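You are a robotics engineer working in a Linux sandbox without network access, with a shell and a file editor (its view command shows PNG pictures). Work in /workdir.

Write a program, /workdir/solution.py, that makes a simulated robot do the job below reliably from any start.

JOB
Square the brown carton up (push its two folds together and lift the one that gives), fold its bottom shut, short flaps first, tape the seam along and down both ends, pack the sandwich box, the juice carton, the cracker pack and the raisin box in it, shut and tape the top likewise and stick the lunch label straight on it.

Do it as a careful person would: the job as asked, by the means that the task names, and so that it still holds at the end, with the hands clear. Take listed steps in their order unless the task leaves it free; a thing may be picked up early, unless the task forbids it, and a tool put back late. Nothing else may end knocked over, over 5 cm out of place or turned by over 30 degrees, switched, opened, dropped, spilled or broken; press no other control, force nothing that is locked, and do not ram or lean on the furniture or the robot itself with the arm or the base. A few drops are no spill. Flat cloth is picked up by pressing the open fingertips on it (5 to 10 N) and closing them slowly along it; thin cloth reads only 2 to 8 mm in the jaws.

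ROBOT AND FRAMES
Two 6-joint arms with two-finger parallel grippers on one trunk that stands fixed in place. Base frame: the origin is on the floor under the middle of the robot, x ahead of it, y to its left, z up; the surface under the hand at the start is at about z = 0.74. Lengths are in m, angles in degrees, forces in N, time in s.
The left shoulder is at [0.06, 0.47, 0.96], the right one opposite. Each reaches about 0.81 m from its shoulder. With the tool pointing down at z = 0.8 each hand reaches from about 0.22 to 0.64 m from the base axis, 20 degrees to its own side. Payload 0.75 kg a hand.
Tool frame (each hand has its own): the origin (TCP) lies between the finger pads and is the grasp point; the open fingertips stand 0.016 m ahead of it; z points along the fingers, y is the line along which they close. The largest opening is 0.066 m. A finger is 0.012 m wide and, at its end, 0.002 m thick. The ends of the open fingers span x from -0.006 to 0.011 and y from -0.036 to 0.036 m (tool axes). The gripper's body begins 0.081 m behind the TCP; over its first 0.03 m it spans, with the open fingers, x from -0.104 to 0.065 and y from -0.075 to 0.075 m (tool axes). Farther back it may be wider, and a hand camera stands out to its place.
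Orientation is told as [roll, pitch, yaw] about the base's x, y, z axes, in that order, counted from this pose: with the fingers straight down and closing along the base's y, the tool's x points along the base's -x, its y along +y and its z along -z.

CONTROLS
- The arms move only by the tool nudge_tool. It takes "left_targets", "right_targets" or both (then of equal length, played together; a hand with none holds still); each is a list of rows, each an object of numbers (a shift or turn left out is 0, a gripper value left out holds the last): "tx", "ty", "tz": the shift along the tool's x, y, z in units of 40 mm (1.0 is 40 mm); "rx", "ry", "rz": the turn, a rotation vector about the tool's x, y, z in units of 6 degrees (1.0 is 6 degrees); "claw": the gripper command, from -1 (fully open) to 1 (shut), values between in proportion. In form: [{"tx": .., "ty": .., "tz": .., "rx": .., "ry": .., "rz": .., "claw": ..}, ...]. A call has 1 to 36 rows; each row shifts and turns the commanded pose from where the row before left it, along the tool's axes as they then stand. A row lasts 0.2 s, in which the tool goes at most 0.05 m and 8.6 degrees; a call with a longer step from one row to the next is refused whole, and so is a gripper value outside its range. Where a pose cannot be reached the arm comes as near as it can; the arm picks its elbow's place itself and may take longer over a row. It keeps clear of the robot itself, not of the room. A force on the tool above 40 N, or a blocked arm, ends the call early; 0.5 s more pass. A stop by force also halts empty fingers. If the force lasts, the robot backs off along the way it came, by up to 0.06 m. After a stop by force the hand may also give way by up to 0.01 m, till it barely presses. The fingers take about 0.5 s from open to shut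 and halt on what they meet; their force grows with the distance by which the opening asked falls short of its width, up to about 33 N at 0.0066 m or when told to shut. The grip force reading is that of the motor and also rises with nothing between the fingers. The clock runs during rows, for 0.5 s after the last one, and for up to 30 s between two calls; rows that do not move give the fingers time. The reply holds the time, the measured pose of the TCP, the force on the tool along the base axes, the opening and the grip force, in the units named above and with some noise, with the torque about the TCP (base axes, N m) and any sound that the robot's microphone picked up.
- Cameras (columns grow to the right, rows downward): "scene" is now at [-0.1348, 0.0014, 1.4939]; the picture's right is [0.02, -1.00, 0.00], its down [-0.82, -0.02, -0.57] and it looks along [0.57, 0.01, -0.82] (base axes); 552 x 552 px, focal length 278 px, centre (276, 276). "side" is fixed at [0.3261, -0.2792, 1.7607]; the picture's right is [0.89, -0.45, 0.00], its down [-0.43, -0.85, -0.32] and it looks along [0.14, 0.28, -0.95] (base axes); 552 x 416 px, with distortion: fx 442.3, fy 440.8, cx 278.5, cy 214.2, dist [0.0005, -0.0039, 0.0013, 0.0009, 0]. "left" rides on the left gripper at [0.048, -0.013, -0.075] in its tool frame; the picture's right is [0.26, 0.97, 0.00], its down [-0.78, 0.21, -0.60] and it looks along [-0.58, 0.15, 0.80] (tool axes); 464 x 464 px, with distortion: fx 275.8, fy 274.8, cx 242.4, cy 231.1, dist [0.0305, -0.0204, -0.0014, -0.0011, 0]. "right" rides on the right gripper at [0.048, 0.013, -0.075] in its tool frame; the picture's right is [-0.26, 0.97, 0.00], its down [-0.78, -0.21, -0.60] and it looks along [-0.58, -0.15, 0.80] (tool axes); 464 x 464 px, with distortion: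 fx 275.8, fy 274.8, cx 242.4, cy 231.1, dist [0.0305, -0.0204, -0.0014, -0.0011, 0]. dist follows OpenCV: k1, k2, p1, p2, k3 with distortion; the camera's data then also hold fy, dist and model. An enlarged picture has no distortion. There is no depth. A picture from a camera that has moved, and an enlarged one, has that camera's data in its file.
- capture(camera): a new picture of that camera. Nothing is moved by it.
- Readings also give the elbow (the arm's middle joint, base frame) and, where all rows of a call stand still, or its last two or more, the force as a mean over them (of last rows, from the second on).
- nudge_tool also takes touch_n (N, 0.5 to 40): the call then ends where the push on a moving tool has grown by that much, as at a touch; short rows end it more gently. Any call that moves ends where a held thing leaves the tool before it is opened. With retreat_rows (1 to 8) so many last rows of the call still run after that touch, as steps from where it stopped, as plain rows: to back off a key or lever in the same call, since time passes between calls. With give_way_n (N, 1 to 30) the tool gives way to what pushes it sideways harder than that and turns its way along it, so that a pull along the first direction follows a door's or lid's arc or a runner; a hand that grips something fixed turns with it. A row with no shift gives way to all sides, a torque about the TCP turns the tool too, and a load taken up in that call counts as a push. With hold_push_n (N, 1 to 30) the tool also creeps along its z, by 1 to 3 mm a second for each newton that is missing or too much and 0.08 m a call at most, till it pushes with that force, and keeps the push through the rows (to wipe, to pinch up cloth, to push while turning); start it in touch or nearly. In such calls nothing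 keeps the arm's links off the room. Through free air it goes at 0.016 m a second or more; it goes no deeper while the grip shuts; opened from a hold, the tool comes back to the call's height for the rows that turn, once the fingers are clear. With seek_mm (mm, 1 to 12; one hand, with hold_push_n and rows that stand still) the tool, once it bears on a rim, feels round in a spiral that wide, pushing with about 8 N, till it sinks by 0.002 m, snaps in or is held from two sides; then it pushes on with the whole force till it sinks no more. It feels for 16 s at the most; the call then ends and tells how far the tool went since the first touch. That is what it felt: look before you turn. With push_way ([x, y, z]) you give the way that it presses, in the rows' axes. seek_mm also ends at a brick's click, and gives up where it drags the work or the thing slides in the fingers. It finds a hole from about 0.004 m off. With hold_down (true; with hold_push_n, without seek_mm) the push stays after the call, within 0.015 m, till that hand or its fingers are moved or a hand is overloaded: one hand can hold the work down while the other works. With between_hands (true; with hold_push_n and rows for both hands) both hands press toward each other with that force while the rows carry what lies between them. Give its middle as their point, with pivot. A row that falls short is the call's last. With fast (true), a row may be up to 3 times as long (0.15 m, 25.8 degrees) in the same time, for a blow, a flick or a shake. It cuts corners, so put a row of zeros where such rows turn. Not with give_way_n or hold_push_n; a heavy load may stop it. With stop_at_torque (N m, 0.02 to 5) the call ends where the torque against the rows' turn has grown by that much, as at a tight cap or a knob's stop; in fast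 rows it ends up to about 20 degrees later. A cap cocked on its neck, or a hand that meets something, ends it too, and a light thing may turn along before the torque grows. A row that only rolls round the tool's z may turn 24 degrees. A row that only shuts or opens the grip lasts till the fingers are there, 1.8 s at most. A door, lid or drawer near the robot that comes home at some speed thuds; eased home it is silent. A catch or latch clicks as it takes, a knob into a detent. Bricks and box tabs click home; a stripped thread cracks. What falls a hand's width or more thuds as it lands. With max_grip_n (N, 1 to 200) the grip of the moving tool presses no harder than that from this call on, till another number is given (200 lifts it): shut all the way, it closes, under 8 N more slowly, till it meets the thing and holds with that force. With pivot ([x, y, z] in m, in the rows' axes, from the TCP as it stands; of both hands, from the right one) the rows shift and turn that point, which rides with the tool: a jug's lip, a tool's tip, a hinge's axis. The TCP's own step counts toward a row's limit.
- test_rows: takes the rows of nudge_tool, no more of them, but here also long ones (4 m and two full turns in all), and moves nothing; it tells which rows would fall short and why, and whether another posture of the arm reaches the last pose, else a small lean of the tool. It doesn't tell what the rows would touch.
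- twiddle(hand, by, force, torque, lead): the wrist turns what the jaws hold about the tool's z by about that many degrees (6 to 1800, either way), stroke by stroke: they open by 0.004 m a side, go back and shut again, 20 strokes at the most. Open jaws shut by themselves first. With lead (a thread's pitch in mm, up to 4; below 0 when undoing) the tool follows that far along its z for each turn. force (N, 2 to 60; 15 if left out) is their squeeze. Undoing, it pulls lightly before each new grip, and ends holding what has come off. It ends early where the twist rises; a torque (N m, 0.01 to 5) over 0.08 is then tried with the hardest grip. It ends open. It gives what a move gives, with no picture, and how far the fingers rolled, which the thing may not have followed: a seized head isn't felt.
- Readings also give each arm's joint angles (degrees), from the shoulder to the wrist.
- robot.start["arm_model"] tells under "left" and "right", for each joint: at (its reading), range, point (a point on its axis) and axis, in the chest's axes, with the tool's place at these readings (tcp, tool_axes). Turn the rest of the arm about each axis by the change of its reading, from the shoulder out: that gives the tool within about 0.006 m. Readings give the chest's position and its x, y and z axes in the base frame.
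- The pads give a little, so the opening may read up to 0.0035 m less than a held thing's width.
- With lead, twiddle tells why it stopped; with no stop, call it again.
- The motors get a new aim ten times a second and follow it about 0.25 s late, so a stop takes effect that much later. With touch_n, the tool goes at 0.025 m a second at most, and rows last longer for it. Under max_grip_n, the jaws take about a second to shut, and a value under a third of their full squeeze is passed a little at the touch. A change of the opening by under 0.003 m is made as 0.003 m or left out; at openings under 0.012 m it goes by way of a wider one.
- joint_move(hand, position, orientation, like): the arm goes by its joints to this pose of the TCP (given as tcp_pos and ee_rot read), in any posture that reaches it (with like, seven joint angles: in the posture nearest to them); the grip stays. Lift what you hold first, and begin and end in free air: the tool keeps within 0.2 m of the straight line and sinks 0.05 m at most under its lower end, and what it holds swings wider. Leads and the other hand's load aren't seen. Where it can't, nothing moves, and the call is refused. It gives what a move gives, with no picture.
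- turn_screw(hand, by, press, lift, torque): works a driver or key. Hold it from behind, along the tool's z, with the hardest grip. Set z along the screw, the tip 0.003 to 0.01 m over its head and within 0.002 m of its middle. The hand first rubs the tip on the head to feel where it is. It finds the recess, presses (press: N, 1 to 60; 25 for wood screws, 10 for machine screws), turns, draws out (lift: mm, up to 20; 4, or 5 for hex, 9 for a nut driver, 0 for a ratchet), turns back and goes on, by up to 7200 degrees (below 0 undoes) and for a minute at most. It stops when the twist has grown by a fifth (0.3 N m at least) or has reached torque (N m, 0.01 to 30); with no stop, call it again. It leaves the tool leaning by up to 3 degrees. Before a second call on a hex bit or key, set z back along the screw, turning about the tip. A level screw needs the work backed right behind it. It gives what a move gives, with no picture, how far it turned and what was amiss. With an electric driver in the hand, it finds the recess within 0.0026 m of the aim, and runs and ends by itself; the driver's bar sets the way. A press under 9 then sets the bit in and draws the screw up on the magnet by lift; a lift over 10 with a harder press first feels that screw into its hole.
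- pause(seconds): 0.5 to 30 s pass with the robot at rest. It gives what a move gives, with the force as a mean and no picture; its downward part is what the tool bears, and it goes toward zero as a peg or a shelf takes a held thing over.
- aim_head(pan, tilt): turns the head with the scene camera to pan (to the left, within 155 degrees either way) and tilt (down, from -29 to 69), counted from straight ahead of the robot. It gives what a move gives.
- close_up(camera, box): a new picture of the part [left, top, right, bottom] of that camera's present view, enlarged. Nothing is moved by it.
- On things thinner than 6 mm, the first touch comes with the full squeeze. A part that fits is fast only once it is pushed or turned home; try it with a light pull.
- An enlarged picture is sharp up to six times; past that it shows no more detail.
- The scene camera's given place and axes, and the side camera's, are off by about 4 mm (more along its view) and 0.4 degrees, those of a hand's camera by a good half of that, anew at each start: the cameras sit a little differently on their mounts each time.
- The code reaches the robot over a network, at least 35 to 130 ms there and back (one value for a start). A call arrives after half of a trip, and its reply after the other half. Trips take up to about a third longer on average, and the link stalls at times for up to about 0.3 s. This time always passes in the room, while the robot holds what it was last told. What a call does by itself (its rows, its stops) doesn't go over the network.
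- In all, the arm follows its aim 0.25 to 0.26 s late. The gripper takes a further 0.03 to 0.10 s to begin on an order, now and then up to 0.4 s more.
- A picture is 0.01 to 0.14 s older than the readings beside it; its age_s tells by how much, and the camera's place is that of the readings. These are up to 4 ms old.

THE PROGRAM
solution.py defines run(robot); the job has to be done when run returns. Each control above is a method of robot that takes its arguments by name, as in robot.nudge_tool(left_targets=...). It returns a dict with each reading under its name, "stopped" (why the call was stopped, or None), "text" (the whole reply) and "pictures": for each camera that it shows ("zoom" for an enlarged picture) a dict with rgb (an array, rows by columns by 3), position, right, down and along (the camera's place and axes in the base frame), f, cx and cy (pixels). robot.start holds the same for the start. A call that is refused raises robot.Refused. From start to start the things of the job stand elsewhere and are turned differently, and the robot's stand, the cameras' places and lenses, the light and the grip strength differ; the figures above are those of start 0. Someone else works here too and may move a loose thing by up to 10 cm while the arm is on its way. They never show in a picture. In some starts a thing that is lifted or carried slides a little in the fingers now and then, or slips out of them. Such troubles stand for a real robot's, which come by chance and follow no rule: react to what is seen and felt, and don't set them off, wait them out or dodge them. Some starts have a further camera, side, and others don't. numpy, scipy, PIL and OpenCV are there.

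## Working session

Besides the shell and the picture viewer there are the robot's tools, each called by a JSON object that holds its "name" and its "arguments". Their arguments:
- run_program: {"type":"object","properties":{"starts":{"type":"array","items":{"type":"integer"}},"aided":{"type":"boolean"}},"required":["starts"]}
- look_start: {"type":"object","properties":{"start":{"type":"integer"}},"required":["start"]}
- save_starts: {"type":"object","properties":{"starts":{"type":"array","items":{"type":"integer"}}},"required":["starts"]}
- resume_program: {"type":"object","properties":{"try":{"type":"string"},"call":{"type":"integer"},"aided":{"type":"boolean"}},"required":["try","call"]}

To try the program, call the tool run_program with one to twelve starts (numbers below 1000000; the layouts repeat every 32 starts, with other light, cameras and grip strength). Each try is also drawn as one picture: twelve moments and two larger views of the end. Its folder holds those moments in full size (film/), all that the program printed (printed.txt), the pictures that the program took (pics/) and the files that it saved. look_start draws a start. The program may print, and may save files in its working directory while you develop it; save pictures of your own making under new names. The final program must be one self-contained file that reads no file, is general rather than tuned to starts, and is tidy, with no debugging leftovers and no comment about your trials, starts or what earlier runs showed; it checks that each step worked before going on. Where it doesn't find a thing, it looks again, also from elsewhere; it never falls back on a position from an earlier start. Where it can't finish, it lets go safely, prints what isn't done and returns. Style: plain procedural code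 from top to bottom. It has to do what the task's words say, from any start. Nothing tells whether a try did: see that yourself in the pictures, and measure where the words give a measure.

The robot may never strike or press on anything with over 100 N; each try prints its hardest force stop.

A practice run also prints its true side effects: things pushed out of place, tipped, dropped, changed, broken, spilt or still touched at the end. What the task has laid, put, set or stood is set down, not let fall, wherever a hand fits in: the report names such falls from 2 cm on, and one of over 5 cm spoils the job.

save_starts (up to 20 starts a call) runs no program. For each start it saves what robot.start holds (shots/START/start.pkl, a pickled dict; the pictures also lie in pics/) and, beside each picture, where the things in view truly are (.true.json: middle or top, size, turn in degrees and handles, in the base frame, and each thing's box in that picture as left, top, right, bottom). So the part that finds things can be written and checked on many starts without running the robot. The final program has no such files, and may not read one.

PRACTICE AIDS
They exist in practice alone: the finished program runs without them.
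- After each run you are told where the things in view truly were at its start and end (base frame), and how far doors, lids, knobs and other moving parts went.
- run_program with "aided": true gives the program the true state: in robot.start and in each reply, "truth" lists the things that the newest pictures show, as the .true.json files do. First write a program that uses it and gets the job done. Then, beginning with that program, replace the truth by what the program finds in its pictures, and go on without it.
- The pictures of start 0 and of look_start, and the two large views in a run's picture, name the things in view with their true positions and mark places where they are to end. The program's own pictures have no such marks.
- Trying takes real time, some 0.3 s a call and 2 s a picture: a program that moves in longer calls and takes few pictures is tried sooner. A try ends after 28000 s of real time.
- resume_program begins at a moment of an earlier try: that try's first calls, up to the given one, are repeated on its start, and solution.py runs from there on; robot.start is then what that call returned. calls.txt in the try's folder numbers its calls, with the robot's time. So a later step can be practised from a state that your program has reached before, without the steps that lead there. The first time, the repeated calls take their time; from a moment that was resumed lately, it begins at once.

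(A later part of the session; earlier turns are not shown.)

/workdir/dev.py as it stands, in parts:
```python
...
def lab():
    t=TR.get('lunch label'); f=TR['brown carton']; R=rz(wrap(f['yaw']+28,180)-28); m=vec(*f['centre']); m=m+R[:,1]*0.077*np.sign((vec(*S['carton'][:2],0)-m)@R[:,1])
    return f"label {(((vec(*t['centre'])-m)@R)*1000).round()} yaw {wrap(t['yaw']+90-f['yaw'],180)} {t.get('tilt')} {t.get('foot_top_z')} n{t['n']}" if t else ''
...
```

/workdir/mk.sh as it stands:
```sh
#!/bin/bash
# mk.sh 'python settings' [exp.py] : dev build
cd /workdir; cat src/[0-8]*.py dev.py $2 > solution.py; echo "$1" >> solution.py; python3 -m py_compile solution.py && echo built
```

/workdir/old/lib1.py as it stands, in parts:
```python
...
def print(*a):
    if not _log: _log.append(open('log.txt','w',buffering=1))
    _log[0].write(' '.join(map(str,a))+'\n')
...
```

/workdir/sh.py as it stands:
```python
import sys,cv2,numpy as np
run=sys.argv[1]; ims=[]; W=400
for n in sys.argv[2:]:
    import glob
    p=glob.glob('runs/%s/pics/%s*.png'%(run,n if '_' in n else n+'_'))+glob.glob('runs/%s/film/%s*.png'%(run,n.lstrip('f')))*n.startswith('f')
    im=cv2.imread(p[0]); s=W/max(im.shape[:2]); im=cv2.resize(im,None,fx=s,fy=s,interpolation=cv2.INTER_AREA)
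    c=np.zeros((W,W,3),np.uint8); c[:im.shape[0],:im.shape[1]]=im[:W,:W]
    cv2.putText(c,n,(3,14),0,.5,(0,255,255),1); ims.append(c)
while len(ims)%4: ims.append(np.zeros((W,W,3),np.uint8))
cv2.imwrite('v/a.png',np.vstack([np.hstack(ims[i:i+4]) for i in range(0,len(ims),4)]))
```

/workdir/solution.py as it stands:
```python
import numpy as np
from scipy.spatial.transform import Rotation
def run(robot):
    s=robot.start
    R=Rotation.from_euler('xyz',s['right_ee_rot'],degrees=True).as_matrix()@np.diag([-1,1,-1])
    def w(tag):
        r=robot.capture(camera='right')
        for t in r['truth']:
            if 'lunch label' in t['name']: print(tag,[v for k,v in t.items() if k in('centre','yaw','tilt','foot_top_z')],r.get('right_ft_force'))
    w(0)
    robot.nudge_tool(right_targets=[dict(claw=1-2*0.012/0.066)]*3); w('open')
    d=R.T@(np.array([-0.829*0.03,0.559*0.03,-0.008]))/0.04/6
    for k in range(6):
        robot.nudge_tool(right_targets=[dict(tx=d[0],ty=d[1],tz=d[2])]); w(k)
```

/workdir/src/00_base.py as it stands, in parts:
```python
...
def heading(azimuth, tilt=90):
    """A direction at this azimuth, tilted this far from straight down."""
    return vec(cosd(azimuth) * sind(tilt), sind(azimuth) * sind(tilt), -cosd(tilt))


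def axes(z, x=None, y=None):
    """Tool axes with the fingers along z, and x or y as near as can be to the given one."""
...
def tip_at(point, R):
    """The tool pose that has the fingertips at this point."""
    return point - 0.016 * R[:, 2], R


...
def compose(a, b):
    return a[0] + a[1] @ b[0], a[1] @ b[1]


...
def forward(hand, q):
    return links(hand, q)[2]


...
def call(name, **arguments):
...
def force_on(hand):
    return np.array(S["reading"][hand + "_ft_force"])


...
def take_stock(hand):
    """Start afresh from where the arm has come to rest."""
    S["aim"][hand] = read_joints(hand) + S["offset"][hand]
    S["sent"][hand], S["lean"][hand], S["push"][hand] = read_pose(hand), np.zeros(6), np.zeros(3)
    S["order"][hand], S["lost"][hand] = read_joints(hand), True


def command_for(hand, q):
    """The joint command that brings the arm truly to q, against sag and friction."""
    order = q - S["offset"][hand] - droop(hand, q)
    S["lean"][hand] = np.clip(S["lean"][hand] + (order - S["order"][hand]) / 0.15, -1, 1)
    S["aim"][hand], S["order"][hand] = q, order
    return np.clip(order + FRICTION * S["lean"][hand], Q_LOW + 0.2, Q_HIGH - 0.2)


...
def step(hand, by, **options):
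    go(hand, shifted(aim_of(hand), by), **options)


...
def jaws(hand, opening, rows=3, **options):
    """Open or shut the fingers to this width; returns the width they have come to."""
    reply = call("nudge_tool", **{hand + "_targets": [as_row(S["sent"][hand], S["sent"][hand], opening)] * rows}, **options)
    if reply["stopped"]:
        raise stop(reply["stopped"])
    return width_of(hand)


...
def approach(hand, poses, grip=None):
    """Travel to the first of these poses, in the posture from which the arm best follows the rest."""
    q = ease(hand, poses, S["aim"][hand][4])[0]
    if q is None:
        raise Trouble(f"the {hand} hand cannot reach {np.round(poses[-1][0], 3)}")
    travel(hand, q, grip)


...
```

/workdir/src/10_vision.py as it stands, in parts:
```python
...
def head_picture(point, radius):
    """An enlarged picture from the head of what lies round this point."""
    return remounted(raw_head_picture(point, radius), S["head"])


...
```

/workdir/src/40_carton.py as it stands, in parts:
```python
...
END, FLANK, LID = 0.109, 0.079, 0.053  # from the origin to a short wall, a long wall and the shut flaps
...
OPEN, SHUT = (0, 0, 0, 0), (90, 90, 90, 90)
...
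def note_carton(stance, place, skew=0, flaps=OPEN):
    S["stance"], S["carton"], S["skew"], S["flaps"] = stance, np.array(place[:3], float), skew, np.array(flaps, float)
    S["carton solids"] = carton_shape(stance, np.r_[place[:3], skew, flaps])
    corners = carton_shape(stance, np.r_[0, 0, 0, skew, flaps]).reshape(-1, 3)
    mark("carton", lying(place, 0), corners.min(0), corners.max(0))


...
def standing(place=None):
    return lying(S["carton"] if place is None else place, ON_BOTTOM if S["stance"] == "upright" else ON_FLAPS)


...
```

{"name": "resume_program", "arguments": {"try": "081_start25", "call": 609, "aided": true}}

```text
start 25: the program ran to its end; ended at 1189 s after 15 calls; force stops 0; side effects: lunch label is still touched; lunch carton front top is still touched; picture: runs/088_start25/film.png
truly, at the start (base frame, m): brown carton middle [0.381, 0.02, 0.742], turned -123.0 degrees; sandwich box middle [0.349, 0.23, 0.764], turned 169.0 degrees; brown carton inside top [0.344, 0.044, 0.818], turned -123.0 degrees; juice carton middle [0.364, 0.306, 0.763], turned 169.0 degrees; cracker pack middle [0.377, 0.378, 0.758], turned 169.0 degrees; raisin box middle [0.39, 0.447, 0.755], turned 169.0 degrees; lunch label middle [0.437, -0.301, 0.815], turned -121.0 degrees; brown carton back wall middle [0.299, -0.105, 0.751], turned to 178.0 degrees (shut 90.0, open 0.0); brown carton left wall middle [0.398, 0.045, 0.748], turned to 2.0 degrees (shut 90.0, open 0.0); brown carton back top flap middle [0.374, -0.154, 0.751], turned to 0.0 degrees (shut 90.0, open 0.0); brown carton back bottom flap middle [0.225, -0.057, 0.751], turned to 0.0 degrees (shut 90.0, open 0.0); brown carton front top flap middle [0.456, -0.029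, 0.742], turned to 0.0 degrees (shut 90.0, open 0.0); brown carton left top flap middle [0.469, -0.001, 0.748], turned to 0.0 degrees (shut 90.0, open 0.0); brown carton front bottom flap middle [0.307, 0.069, 0.742], turned to 0.0 degrees (shut 90.0, open 0.0); brown carton left bottom flap middle [0.327, 0.092, 0.748], turned to 0.0 degrees (shut 90.0, open 0.0); leaflet middle [0.645, 0.003, 0.873], turned -86.0 degrees
truly, at the end (base frame, m): brown carton middle [0.376, -0.005, 0.792], turned -34.0 degrees; lunch label middle [0.317, -0.087, 0.847], turned -119.0 degrees; brown carton right top flap middle [0.389, -0.107, 0.839], turned to 89.9 degrees (shut 90.0, open 0.0); brown carton left top flap middle [0.276, -0.03, 0.839], turned to 89.9 degrees (shut 90.0, open 0.0); brown carton back top flap middle [0.31, -0.1, 0.843], turned to 90.1 degrees (shut 90.0, open 0.0); brown carton front top flap middle [0.355, -0.037, 0.843], turned to 90.2 degrees (shut 90.0, open 0.0); brown carton right wall middle [0.42, -0.129, 0.792], turned to 90.4 degrees (shut 90.0, open 0.0); brown carton left wall middle [0.244, -0.008, 0.792], turned to 90.4 degrees (shut 90.0, open 0.0); brown carton back wall middle [0.288, -0.131, 0.792], turned to 89.6 degrees (shut 90.0, open 0.0); label feeder middle [0.459, -0.315, 0.777], turned -122.0 degrees; leaflet middle [0.663, 0.003, 0.873], turned -90.0 degrees; red tape gun middle [0.306, -0.444, 0.769], turned -70.0 degrees; lunch tray middle [0.369, 0.336, 0.745], turned 169.0 degrees
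truly, parts that move: brown carton back wall turns from 90 (shut) to 0 (open) degrees: 178 at the start, 89.6 to 178 on the way, 89.6 at the end; brown carton left wall turns from 90 (shut) to 0 (open) degrees: 2 at the start, 2 to 90.4 on the way, 90.4 at the end; brown carton back top flap turns from 90 (shut) to 0 (open) degrees: 0 at the start, 0 to 90.1 on the way, 90.1 at the end; brown carton back bottom flap turns from 90 (shut) to 0 (open) degrees: 0 at the start, 0 to 0 on the way, 0 at the end; brown carton front top flap turns from 90 (shut) to 0 (open) degrees: 0 at the start, 0 to 90.3 on the way, 90.2 at the end; brown carton left top flap turns from 90 (shut) to 0 (open) degrees: 0 at the start, 0 to 89.9 on the way, 89.9 at the end; brown carton front bottom flap turns from 90 (shut) to 0 (open) degrees: 0 at the start, 0 to 0 on the way, 0 at the end; brown carton left bottom flap turns from 90 (shut) to 0 (open) degrees: 0 at the start, 0 to 0 on the way, 0 at the end
0 [[0.321, -0.088, 0.867], -124.0, 33, [0.844, 0.89]] None
open [[0.323, -0.091, 0.864], -119.0, 13, [0.844, 0.883]] None
0 [[0.321, -0.089, 0.862], -119.0, 12, [0.844, 0.879]] None
1 [[0.32, -0.089, 0.86], -119.0, 12, [0.844, 0.875]] None
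2 [[0.319, -0.088, 0.858], -119.0, 12, [0.844, 0.872]] None
3 [[0.317, -0.087, 0.851], -119.0, 11, [0.844, 0.857]] None
4 [[0.317, -0.087, 0.849], -119.0, 9, [0.845, 0.854]] None
5 [[0.317, -0.087, 0.847], -119.0, 6, [0.845, 0.85]] None
```

```bash
cd /workdir; cat > raw.py <<'E'
import numpy as np
from scipy.spatial.transform import Rotation
U=np.array([0.829,-0.559,0]); W=np.array([0.559,0.829,0]); Z=np.array([0,0,1.])
def run(robot):
    s=robot.start
    R={h:Rotation.from_euler('xyz',s[h+'_ee_rot'],degrees=True).as_matrix()@np.diag([-1,1,-1]) for h in('left','right')}
    def w(tag):
        r=robot.capture(camera='right')
        for t in r['truth']:
            if 'lunch label' in t['name']: print(tag,[v for k,v in t.items() if k in('centre','yaw','tilt','foot_top_z')])
    def mv(h,d,n=3):
        d=R[h].T@d/0.04/n; return robot.nudge_tool(**{h+'_targets':[dict(tx=d[0],ty=d[1],tz=d[2])]*n})
    def jaw(h,o): robot.nudge_tool(**{h+'_targets':[dict(claw=1-2*o/0.066)]*3})
    body(w,mv,jaw)
E
cat raw.py > solution.py; cat >> solution.py <<'E'
def body(w,mv,jaw):
    for d in (0.022,-0.044,0.022):
        mv('left',0.025*Z); w('up'); mv('left',d*W); r=mv('left',-0.025*Z,5); w(r['left_ft_force'])
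    jaw('right',0.012); w('open')
    mv('right',-0.03*U-0.008*Z,6); w('off')
E
```

```text
(no output)
```

{"name": "resume_program", "arguments": {"try": "081_start25", "call": 609, "aided": true}}

```text
start 25: the program ran to its end; ended at 1198 s after 19 calls; force stops 0; side effects: lunch label is still touched; lunch carton front top is still touched; picture: runs/089_start25/film.png
truly, at the start (base frame, m): brown carton middle [0.381, 0.02, 0.742], turned -123.0 degrees; sandwich box middle [0.349, 0.23, 0.764], turned 169.0 degrees; brown carton inside top [0.344, 0.044, 0.818], turned -123.0 degrees; juice carton middle [0.364, 0.306, 0.763], turned 169.0 degrees; cracker pack middle [0.377, 0.378, 0.758], turned 169.0 degrees; raisin box middle [0.39, 0.447, 0.755], turned 169.0 degrees; lunch label middle [0.437, -0.301, 0.815], turned -121.0 degrees; brown carton back wall middle [0.299, -0.105, 0.751], turned to 178.0 degrees (shut 90.0, open 0.0); brown carton left wall middle [0.398, 0.045, 0.748], turned to 2.0 degrees (shut 90.0, open 0.0); brown carton back top flap middle [0.374, -0.154, 0.751], turned to 0.0 degrees (shut 90.0, open 0.0); brown carton back bottom flap middle [0.225, -0.057, 0.751], turned to 0.0 degrees (shut 90.0, open 0.0); brown carton front top flap middle [0.456, -0.029, 0.742], turned to 0.0 degrees (shut 90.0, open 0.0); brown carton left top flap middle [0.469, -0.001, 0.748], turned to 0.0 degrees (shut 90.0, open 0.0); brown carton front bottom flap middle [0.307, 0.069, 0.742], turned to 0.0 degrees (shut 90.0, open 0.0); brown carton left bottom flap middle [0.327, 0.092, 0.748], turned to 0.0 degrees (shut 90.0, open 0.0); leaflet middle [0.645, 0.003, 0.873], turned -86.0 degrees
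truly, at the end (base frame, m): brown carton middle [0.376, -0.005, 0.792], turned -35.0 degrees; lunch label middle [0.314, -0.083, 0.847], turned -121.0 degrees; brown carton right top flap middle [0.389, -0.107, 0.839], turned to 89.9 degrees (shut 90.0, open 0.0); brown carton back top flap middle [0.31, -0.1, 0.843], turned to 90.1 degrees (shut 90.0, open 0.0); brown carton left top flap middle [0.275, -0.03, 0.839], turned to 89.9 degrees (shut 90.0, open 0.0); brown carton front top flap middle [0.354, -0.037, 0.843], turned to 90.2 degrees (shut 90.0, open 0.0); brown carton left wall middle [0.244, -0.008, 0.792], turned to 90.4 degrees (shut 90.0, open 0.0); brown carton right wall middle [0.42, -0.129, 0.792], turned to 90.4 degrees (shut 90.0, open 0.0); brown carton back wall middle [0.288, -0.131, 0.792], turned to 89.6 degrees (shut 90.0, open 0.0); label feeder middle [0.459, -0.315, 0.777], turned -122.0 degrees; leaflet middle [0.663, 0.003, 0.873], turned -90.0 degrees; red tape gun middle [0.306, -0.444, 0.769], turned -70.0 degrees; lunch tray middle [0.369, 0.336, 0.745], turned 169.0 degrees
truly, parts that move: brown carton back wall turns from 90 (shut) to 0 (open) degrees: 178 at the start, 89.6 to 178 on the way, 89.6 at the end; brown carton left wall turns from 90 (shut) to 0 (open) degrees: 2 at the start, 2 to 90.4 on the way, 90.4 at the end; brown carton back top flap turns from 90 (shut) to 0 (open) degrees: 0 at the start, 0 to 90.1 on the way, 90.1 at the end; brown carton back bottom flap turns from 90 (shut) to 0 (open) degrees: 0 at the start, 0 to 0 on the way, 0 at the end; brown carton front top flap turns from 90 (shut) to 0 (open) degrees: 0 at the start, 0 to 90.3 on the way, 90.2 at the end; brown carton left top flap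 turns from 90 (shut) to 0 (open) degrees: 0 at the start, 0 to 89.9 on the way, 89.9 at the end; brown carton front bottom flap turns from 90 (shut) to 0 (open) degrees: 0 at the start, 0 to 0 on the way, 0 at the end; brown carton left bottom flap turns from 90 (shut) to 0 (open) degrees: 0 at the start, 0 to 0 on the way, 0 at the end
up [[0.32, -0.087, 0.867], -124.0, 35, [0.845, 0.89]]
[-4.6, 5.2, 11.1] [[0.32, -0.087, 0.867], -124.0, 34, [0.844, 0.889]]
up [[0.32, -0.087, 0.867], -124.0, 34, [0.845, 0.889]]
[-5.0, 9.0, 16.6] [[0.32, -0.088, 0.866], -124.0, 20, [0.844, 0.887]]
up [[0.318, -0.087, 0.866], -123.0, 20, [0.845, 0.887]]
[-5.4, 7.3, 13.5] [[0.319, -0.086, 0.866], -123.0, 25, [0.844, 0.887]]
open [[0.321, -0.088, 0.863], -121.0, 6, [0.845, 0.881]]
off [[0.314, -0.083, 0.847], -121.0, 5, [0.845, 0.849]]
```

```bash
cd /workdir; cat raw.py > solution.py; cat >> solution.py <<'E'
def body(w,mv,jaw):
    mv('left',0.025*Z); jaw('left',0.02); mv('left',-0.006*U); r=mv('left',-0.025*Z,5); w(r['left_ft_force'])
    mv('right',-0.002*U,2); w('back')
    jaw('right',0.012); w('open')
    mv('right',-0.03*U-0.008*Z,6); w('off')
E
```

```text
(no output)
```

{"name": "resume_program", "arguments": {"try": "081_start25", "call": 609, "aided": true}}

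```text
start 25: the program ran to its end; ended at 1192 s after 11 calls; force stops 0; side effects: lunch label is still touched; lunch carton front top is still touched; picture: runs/090_start25/film.png
truly, at the start (base frame, m): brown carton middle [0.381, 0.02, 0.742], turned -123.0 degrees; sandwich box middle [0.349, 0.23, 0.764], turned 169.0 degrees; brown carton inside top [0.344, 0.044, 0.818], turned -123.0 degrees; juice carton middle [0.364, 0.306, 0.763], turned 169.0 degrees; cracker pack middle [0.377, 0.378, 0.758], turned 169.0 degrees; raisin box middle [0.39, 0.447, 0.755], turned 169.0 degrees; lunch label middle [0.437, -0.301, 0.815], turned -121.0 degrees; brown carton back wall middle [0.299, -0.105, 0.751], turned to 178.0 degrees (shut 90.0, open 0.0); brown carton left wall middle [0.398, 0.045, 0.748], turned to 2.0 degrees (shut 90.0, open 0.0); brown carton back top flap middle [0.374, -0.154, 0.751], turned to 0.0 degrees (shut 90.0, open 0.0); brown carton back bottom flap middle [0.225, -0.057, 0.751], turned to 0.0 degrees (shut 90.0, open 0.0); brown carton front top flap middle [0.456, -0.029, 0.742], turned to 0.0 degrees (shut 90.0, open 0.0); brown carton left top flap middle [0.469, -0.001, 0.748], turned to 0.0 degrees (shut 90.0, open 0.0); brown carton front bottom flap middle [0.307, 0.069, 0.742], turned to 0.0 degrees (shut 90.0, open 0.0); brown carton left bottom flap middle [0.327, 0.092, 0.748], turned to 0.0 degrees (shut 90.0, open 0.0); leaflet middle [0.645, 0.003, 0.873], turned -86.0 degrees
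truly, at the end (base frame, m): brown carton middle [0.373, -0.003, 0.792], turned -34.0 degrees; lunch label middle [0.312, -0.084, 0.846], turned -121.0 degrees; brown carton right top flap middle [0.386, -0.104, 0.839], turned to 89.9 degrees (shut 90.0, open 0.0); brown carton left top flap middle [0.272, -0.028, 0.839], turned to 89.9 degrees (shut 90.0, open 0.0); brown carton front top flap middle [0.351, -0.035, 0.843], turned to 90.3 degrees (shut 90.0, open 0.0); brown carton back top flap middle [0.307, -0.098, 0.843], turned to 90.1 degrees (shut 90.0, open 0.0); brown carton right wall middle [0.418, -0.126, 0.792], turned to 90.4 degrees (shut 90.0, open 0.0); brown carton left wall middle [0.241, -0.006, 0.792], turned to 90.4 degrees (shut 90.0, open 0.0); brown carton back wall middle [0.286, -0.129, 0.792], turned to 89.6 degrees (shut 90.0, open 0.0); label feeder middle [0.459, -0.315, 0.777], turned -122.0 degrees; leaflet middle [0.663, 0.003, 0.873], turned -90.0 degrees; red tape gun middle [0.306, -0.444, 0.769], turned -70.0 degrees; lunch tray middle [0.369, 0.336, 0.745], turned 169.0 degrees
truly, parts that move: brown carton back wall turns from 90 (shut) to 0 (open) degrees: 178 at the start, 89.6 to 178 on the way, 89.6 at the end; brown carton left wall turns from 90 (shut) to 0 (open) degrees: 2 at the start, 2 to 90.4 on the way, 90.4 at the end; brown carton back top flap turns from 90 (shut) to 0 (open) degrees: 0 at the start, 0 to 90.1 on the way, 90.1 at the end; brown carton back bottom flap turns from 90 (shut) to 0 (open) degrees: 0 at the start, 0 to 0 on the way, 0 at the end; brown carton front top flap turns from 90 (shut) to 0 (open) degrees: 0 at the start, 0 to 90.3 on the way, 90.3 at the end; brown carton left top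 flap turns from 90 (shut) to 0 (open) degrees: 0 at the start, 0 to 90 on the way, 89.9 at the end; brown carton front bottom flap turns from 90 (shut) to 0 (open) degrees: 0 at the start, 0 to 0 on the way, 0 at the end; brown carton left bottom flap turns from 90 (shut) to 0 (open) degrees: 0 at the start, 0 to 0 on the way, 0 at the end
[-3.7, 9.3, 13.9] [[0.317, -0.086, 0.867], -123.0, 27, [0.844, 0.889]]
back [[0.317, -0.086, 0.866], -123.0, 26, [0.844, 0.888]]
open [[0.319, -0.088, 0.863], -121.0, 6, [0.844, 0.882]]
off [[0.312, -0.084, 0.846], -121.0, 4, [0.844, 0.848]]
```

```bash
cd /workdir; cat > exp.py <<'E'

def probe():
    for h in HANDS:
        take_stock(h); S['sent'][h]=forward(h,command_for(h,S['aim'][h])); S['lost'][h]=False
    note_carton("upright", vec(0.334,-0.073,-34), 0, SHUT)
    carton=standing(); u = carton[1][:, 0]
    above, down = (compose(carton, tip_at(vec(0.04, LABEL_ACROSS+OFF, LID+0.003+height), axes(heading(-72, 50), x=Z))) for height in (0.04, 0))
    def w(t):
        call('capture',camera='right'); head_picture(vec(*S['carton'][:2],0.84),0.15); print(t,lab(),force_on('right'),force_on('left'))
    approach("left", [above, down], grip=0); w('above')
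    go("left", down, speed=0.04)
    go("left", down, push=-8 * Z, least=3); w('press')
    jaws("right", 0.012); w('open')
    step("right", -0.03 * u - 0.008 * Z, speed=0.03); w('off')
    return True
E
./mk.sh "RESUME=('083_start25',17); JOB[17]=('probe',probe); OFF=0" exp.py; grep -n "^LID\|LONG_RIM *[,=].*=\|^END\|LID," src/40_carton.py src/50_shut.py | head
```

```text
built
src/40_carton.py:8:END, FLANK, LID = 0.109, 0.079, 0.053  # from the origin to a short wall, a long wall and the shut flaps
```

{"name": "resume_program", "arguments": {"try": "081_start25", "call": 606, "aided": true}}

```text
start 25: the program ran to its end; ended at 1184 s after 13 calls; force stops 0; side effects: lunch label is still touched; picture: runs/091_start25/film.png
truly, at the start (base frame, m): brown carton middle [0.381, 0.02, 0.742], turned -123.0 degrees; sandwich box middle [0.349, 0.23, 0.764], turned 169.0 degrees; brown carton inside top [0.344, 0.044, 0.818], turned -123.0 degrees; juice carton middle [0.364, 0.306, 0.763], turned 169.0 degrees; cracker pack middle [0.377, 0.378, 0.758], turned 169.0 degrees; raisin box middle [0.39, 0.447, 0.755], turned 169.0 degrees; lunch label middle [0.437, -0.301, 0.815], turned -121.0 degrees; brown carton back wall middle [0.299, -0.105, 0.751], turned to 178.0 degrees (shut 90.0, open 0.0); brown carton left wall middle [0.398, 0.045, 0.748], turned to 2.0 degrees (shut 90.0, open 0.0); brown carton back top flap middle [0.374, -0.154, 0.751], turned to 0.0 degrees (shut 90.0, open 0.0); brown carton back bottom flap middle [0.225, -0.057, 0.751], turned to 0.0 degrees (shut 90.0, open 0.0); brown carton front top flap middle [0.456, -0.029, 0.742], turned to 0.0 degrees (shut 90.0, open 0.0); brown carton left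 top flap middle [0.469, -0.001, 0.748], turned to 0.0 degrees (shut 90.0, open 0.0); brown carton front bottom flap middle [0.307, 0.069, 0.742], turned to 0.0 degrees (shut 90.0, open 0.0); brown carton left bottom flap middle [0.327, 0.092, 0.748], turned to 0.0 degrees (shut 90.0, open 0.0); leaflet middle [0.645, 0.003, 0.873], turned -86.0 degrees
truly, at the end (base frame, m): brown carton middle [0.376, -0.005, 0.792], turned -34.0 degrees; lunch label middle [0.328, -0.092, 0.874], turned -124.0 degrees; brown carton right top flap middle [0.389, -0.107, 0.839], turned to 89.9 degrees (shut 90.0, open 0.0); brown carton back top flap middle [0.31, -0.1, 0.843], turned to 90.2 degrees (shut 90.0, open 0.0); brown carton front top flap middle [0.355, -0.037, 0.843], turned to 90.2 degrees (shut 90.0, open 0.0); brown carton left top flap middle [0.276, -0.03, 0.839], turned to 89.9 degrees (shut 90.0, open 0.0); brown carton right wall middle [0.42, -0.129, 0.792], turned to 90.4 degrees (shut 90.0, open 0.0); brown carton back wall middle [0.288, -0.131, 0.792], turned to 89.6 degrees (shut 90.0, open 0.0); brown carton left wall middle [0.244, -0.008, 0.792], turned to 90.4 degrees (shut 90.0, open 0.0); label feeder middle [0.459, -0.315, 0.777], turned -122.0 degrees; leaflet middle [0.663, 0.003, 0.873], turned -90.0 degrees; red tape gun middle [0.306, -0.444, 0.769], turned -70.0 degrees; lunch tray middle [0.369, 0.336, 0.745], turned 169.0 degrees
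truly, parts that move: brown carton back wall turns from 90 (shut) to 0 (open) degrees: 178 at the start, 89.6 to 178 on the way, 89.6 at the end; brown carton left wall turns from 90 (shut) to 0 (open) degrees: 2 at the start, 2 to 90.4 on the way, 90.4 at the end; brown carton back top flap turns from 90 (shut) to 0 (open) degrees: 0 at the start, 0 to 90.2 on the way, 90.2 at the end; brown carton back bottom flap turns from 90 (shut) to 0 (open) degrees: 0 at the start, 0 to 0 on the way, 0 at the end; brown carton front top flap turns from 90 (shut) to 0 (open) degrees: 0 at the start, 0 to 90.3 on the way, 90.2 at the end; brown carton left top flap turns from 90 (shut) to 0 (open) degrees: 0 at the start, 0 to 90 on the way, 89.9 at the end; brown carton front bottom flap turns from 90 (shut) to 0 (open) degrees: 0 at the start, 0 to 0 on the way, 0 at the end; brown carton left bottom flap turns from 90 (shut) to 0 (open) degrees: 0 at the start, 0 to 0 on the way, 0 at the end
above label [  2. -23.  75.] yaw 0.0 23 [0.845, 0.89] n573 [-0.8 -3.4  2.4] [-7.4  8.4  0.9]
press label [  2. -23.  75.] yaw 0.0 33 [0.845, 0.89] n577 [-0.4 -2.6  1.4] [ 4.3 -3.6 13.3]
open label [  1. -23.  72.] yaw 0.0 23 [0.844, 0.883] n580 [-0.6 -0.1  1.8] [ 4.1 -3.7 13.7]
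off label [  9. -22.  82.] yaw 0.0 48 [0.844, 0.904] n583 [ 1.9 12.2 -3.9] [ 3.2 -3.8 14.4]
The carton is packed, taped and labelled.
```

```bash
cd /workdir; ls runs/091_start25/pics | grep png | tr '\n' ' '; python3 sh.py 091_start25 $(ls runs/091_start25/pics | grep png | grep -v ^000 | sed 's/.png//' | tail -8); tail -15 runs/091_start25/calls.txt | tr '\n' '|'
```

```text
665_right.png 666_zoom.png 669_right.png 670_zoom.png 672_right.png 673_zoom.png 675_right.png 676_zoom.png 605 1170.2 s nudge_tool|606 1172.8 s nudge_tool|607 1177.3 s nudge_tool|608 1177.4 s capture|609 1177.5 s close_up|610 1179.2 s nudge_tool|611 1180.3 s nudge_tool|612 1180.5 s capture|613 1180.5 s close_up|614 1182.0 s nudge_tool|615 1182.0 s capture|616 1182.1 s close_up|617 1184.0 s nudge_tool|618 1184.0 s capture|619 1184.3 s close_up|
```

View /workdir/v/a.png

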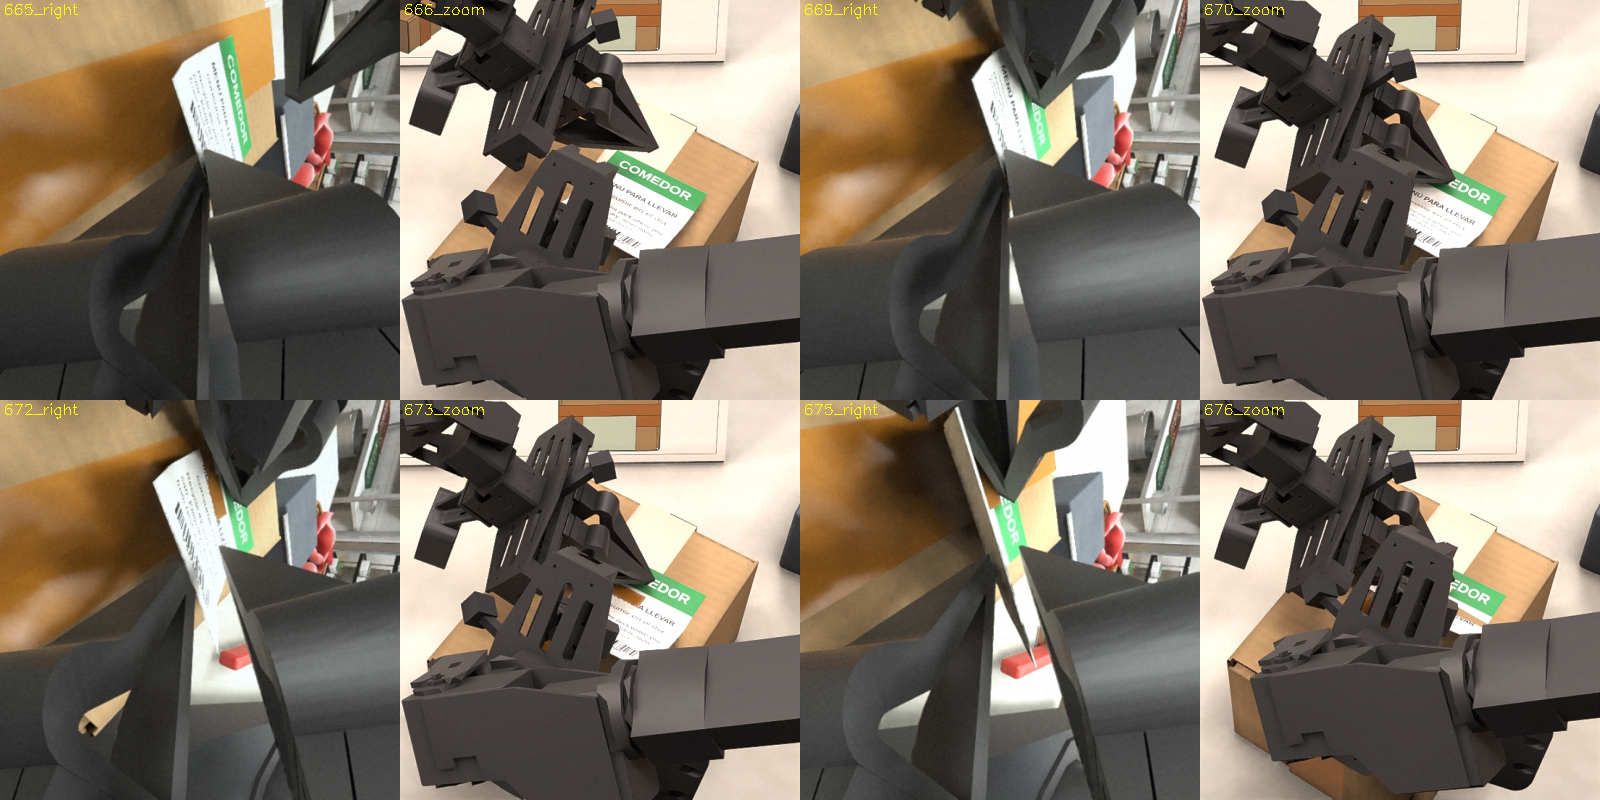

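```bash
cd /workdir; sed -i "s/^def probe():/def probe():\n    S['reading']=S['robot'].start/" exp.py; sed -i "s/print(t,lab(),force_on('right'),force_on('left'))/print(t,lab(),force_on('right'),force_on('left'),round(clearance('left',S['aim']['left'],arm_boxes('right')),3),S['aim']['left'].round())/; s/heading(-72, 50)/heading(AZ, 50)/" exp.py; ./mk.sh "RESUME=('083_start25',17); JOB[17]=('probe',probe); OFF=-0.004; AZ=-80" exp.py
```

```text
built
```

{"name": "resume_program", "arguments": {"try": "081_start25", "call": 606, "aided": true}}

```text
start 25: the program ran to its end; ended at 1184 s after 13 calls; force stops 0; side effects: lunch label is still touched; picture: runs/092_start25/film.png
truly, at the start (base frame, m): brown carton middle [0.381, 0.02, 0.742], turned -123.0 degrees; sandwich box middle [0.349, 0.23, 0.764], turned 169.0 degrees; brown carton inside top [0.344, 0.044, 0.818], turned -123.0 degrees; juice carton middle [0.364, 0.306, 0.763], turned 169.0 degrees; cracker pack middle [0.377, 0.378, 0.758], turned 169.0 degrees; raisin box middle [0.39, 0.447, 0.755], turned 169.0 degrees; lunch label middle [0.437, -0.301, 0.815], turned -121.0 degrees; brown carton back wall middle [0.299, -0.105, 0.751], turned to 178.0 degrees (shut 90.0, open 0.0); brown carton left wall middle [0.398, 0.045, 0.748], turned to 2.0 degrees (shut 90.0, open 0.0); brown carton back top flap middle [0.374, -0.154, 0.751], turned to 0.0 degrees (shut 90.0, open 0.0); brown carton back bottom flap middle [0.225, -0.057, 0.751], turned to 0.0 degrees (shut 90.0, open 0.0); brown carton front top flap middle [0.456, -0.029, 0.742], turned to 0.0 degrees (shut 90.0, open 0.0); brown carton left top flap middle [0.469, -0.001, 0.748], turned to 0.0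 degrees (shut 90.0, open 0.0); brown carton front bottom flap middle [0.307, 0.069, 0.742], turned to 0.0 degrees (shut 90.0, open 0.0); brown carton left bottom flap middle [0.327, 0.092, 0.748], turned to 0.0 degrees (shut 90.0, open 0.0); leaflet middle [0.645, 0.003, 0.873], turned -86.0 degrees
truly, at the end (base frame, m): brown carton middle [0.376, -0.005, 0.792], turned -34.0 degrees; lunch label middle [0.315, -0.084, 0.847], turned -124.0 degrees; brown carton right top flap middle [0.389, -0.107, 0.839], turned to 89.9 degrees (shut 90.0, open 0.0); brown carton left top flap middle [0.276, -0.03, 0.839], turned to 89.9 degrees (shut 90.0, open 0.0); brown carton back top flap middle [0.31, -0.1, 0.843], turned to 90.2 degrees (shut 90.0, open 0.0); brown carton front top flap middle [0.355, -0.037, 0.843], turned to 90.2 degrees (shut 90.0, open 0.0); brown carton left wall middle [0.244, -0.008, 0.792], turned to 90.4 degrees (shut 90.0, open 0.0); brown carton right wall middle [0.42, -0.129, 0.792], turned to 90.4 degrees (shut 90.0, open 0.0); brown carton back wall middle [0.288, -0.131, 0.792], turned to 89.6 degrees (shut 90.0, open 0.0); label feeder middle [0.459, -0.315, 0.777], turned -122.0 degrees; leaflet middle [0.663, 0.003, 0.873], turned -90.0 degrees; red tape gun middle [0.306, -0.444, 0.769], turned -70.0 degrees; lunch tray middle [0.369, 0.336, 0.745], turned 169.0 degrees
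truly, parts that move: brown carton back wall turns from 90 (shut) to 0 (open) degrees: 178 at the start, 89.6 to 178 on the way, 89.6 at the end; brown carton left wall turns from 90 (shut) to 0 (open) degrees: 2 at the start, 2 to 90.4 on the way, 90.4 at the end; brown carton back top flap turns from 90 (shut) to 0 (open) degrees: 0 at the start, 0 to 90.2 on the way, 90.2 at the end; brown carton back bottom flap turns from 90 (shut) to 0 (open) degrees: 0 at the start, 0 to 0 on the way, 0 at the end; brown carton front top flap turns from 90 (shut) to 0 (open) degrees: 0 at the start, 0 to 90.3 on the way, 90.2 at the end; brown carton left top flap turns from 90 (shut) to 0 (open) degrees: 0 at the start, 0 to 90 on the way, 89.9 at the end; brown carton front bottom flap turns from 90 (shut) to 0 (open) degrees: 0 at the start, 0 to 0 on the way, 0 at the end; brown carton left bottom flap turns from 90 (shut) to 0 (open) degrees: 0 at the start, 0 to 0 on the way, 0 at the end
above label [  2. -23.  75.] yaw 0.0 23 [0.844, 0.89] n573 [-0.8 -3.4  2.4] [-5.5  6.   1.1] 0.003 [50. 52. 52. 52. 61. 96.]
press label [  1. -23.  75.] yaw 0.0 35 [0.844, 0.89] n577 [ 0.4 -3.   1.4] [ 5.  -4.9 14.6] 0.002 [50. 55. 53. 54. 58. 92.]
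open label [ -1. -22.  72.] yaw 0.0 24 [0.844, 0.884] n580 [-0.4 -1.7  2.3] [ 4.5 -3.9 14.4] 0.002 [50. 55. 53. 54. 58. 92.]
off label [ -6. -23.  55.] yaw 0.0 6 [0.844, 0.85] n583 [ -0.5 -10.6   1.7] [ 3.7 -4.3 15.1] 0.017 [50. 55. 53. 54. 58. 92.]
The carton is packed, taped and labelled.
```

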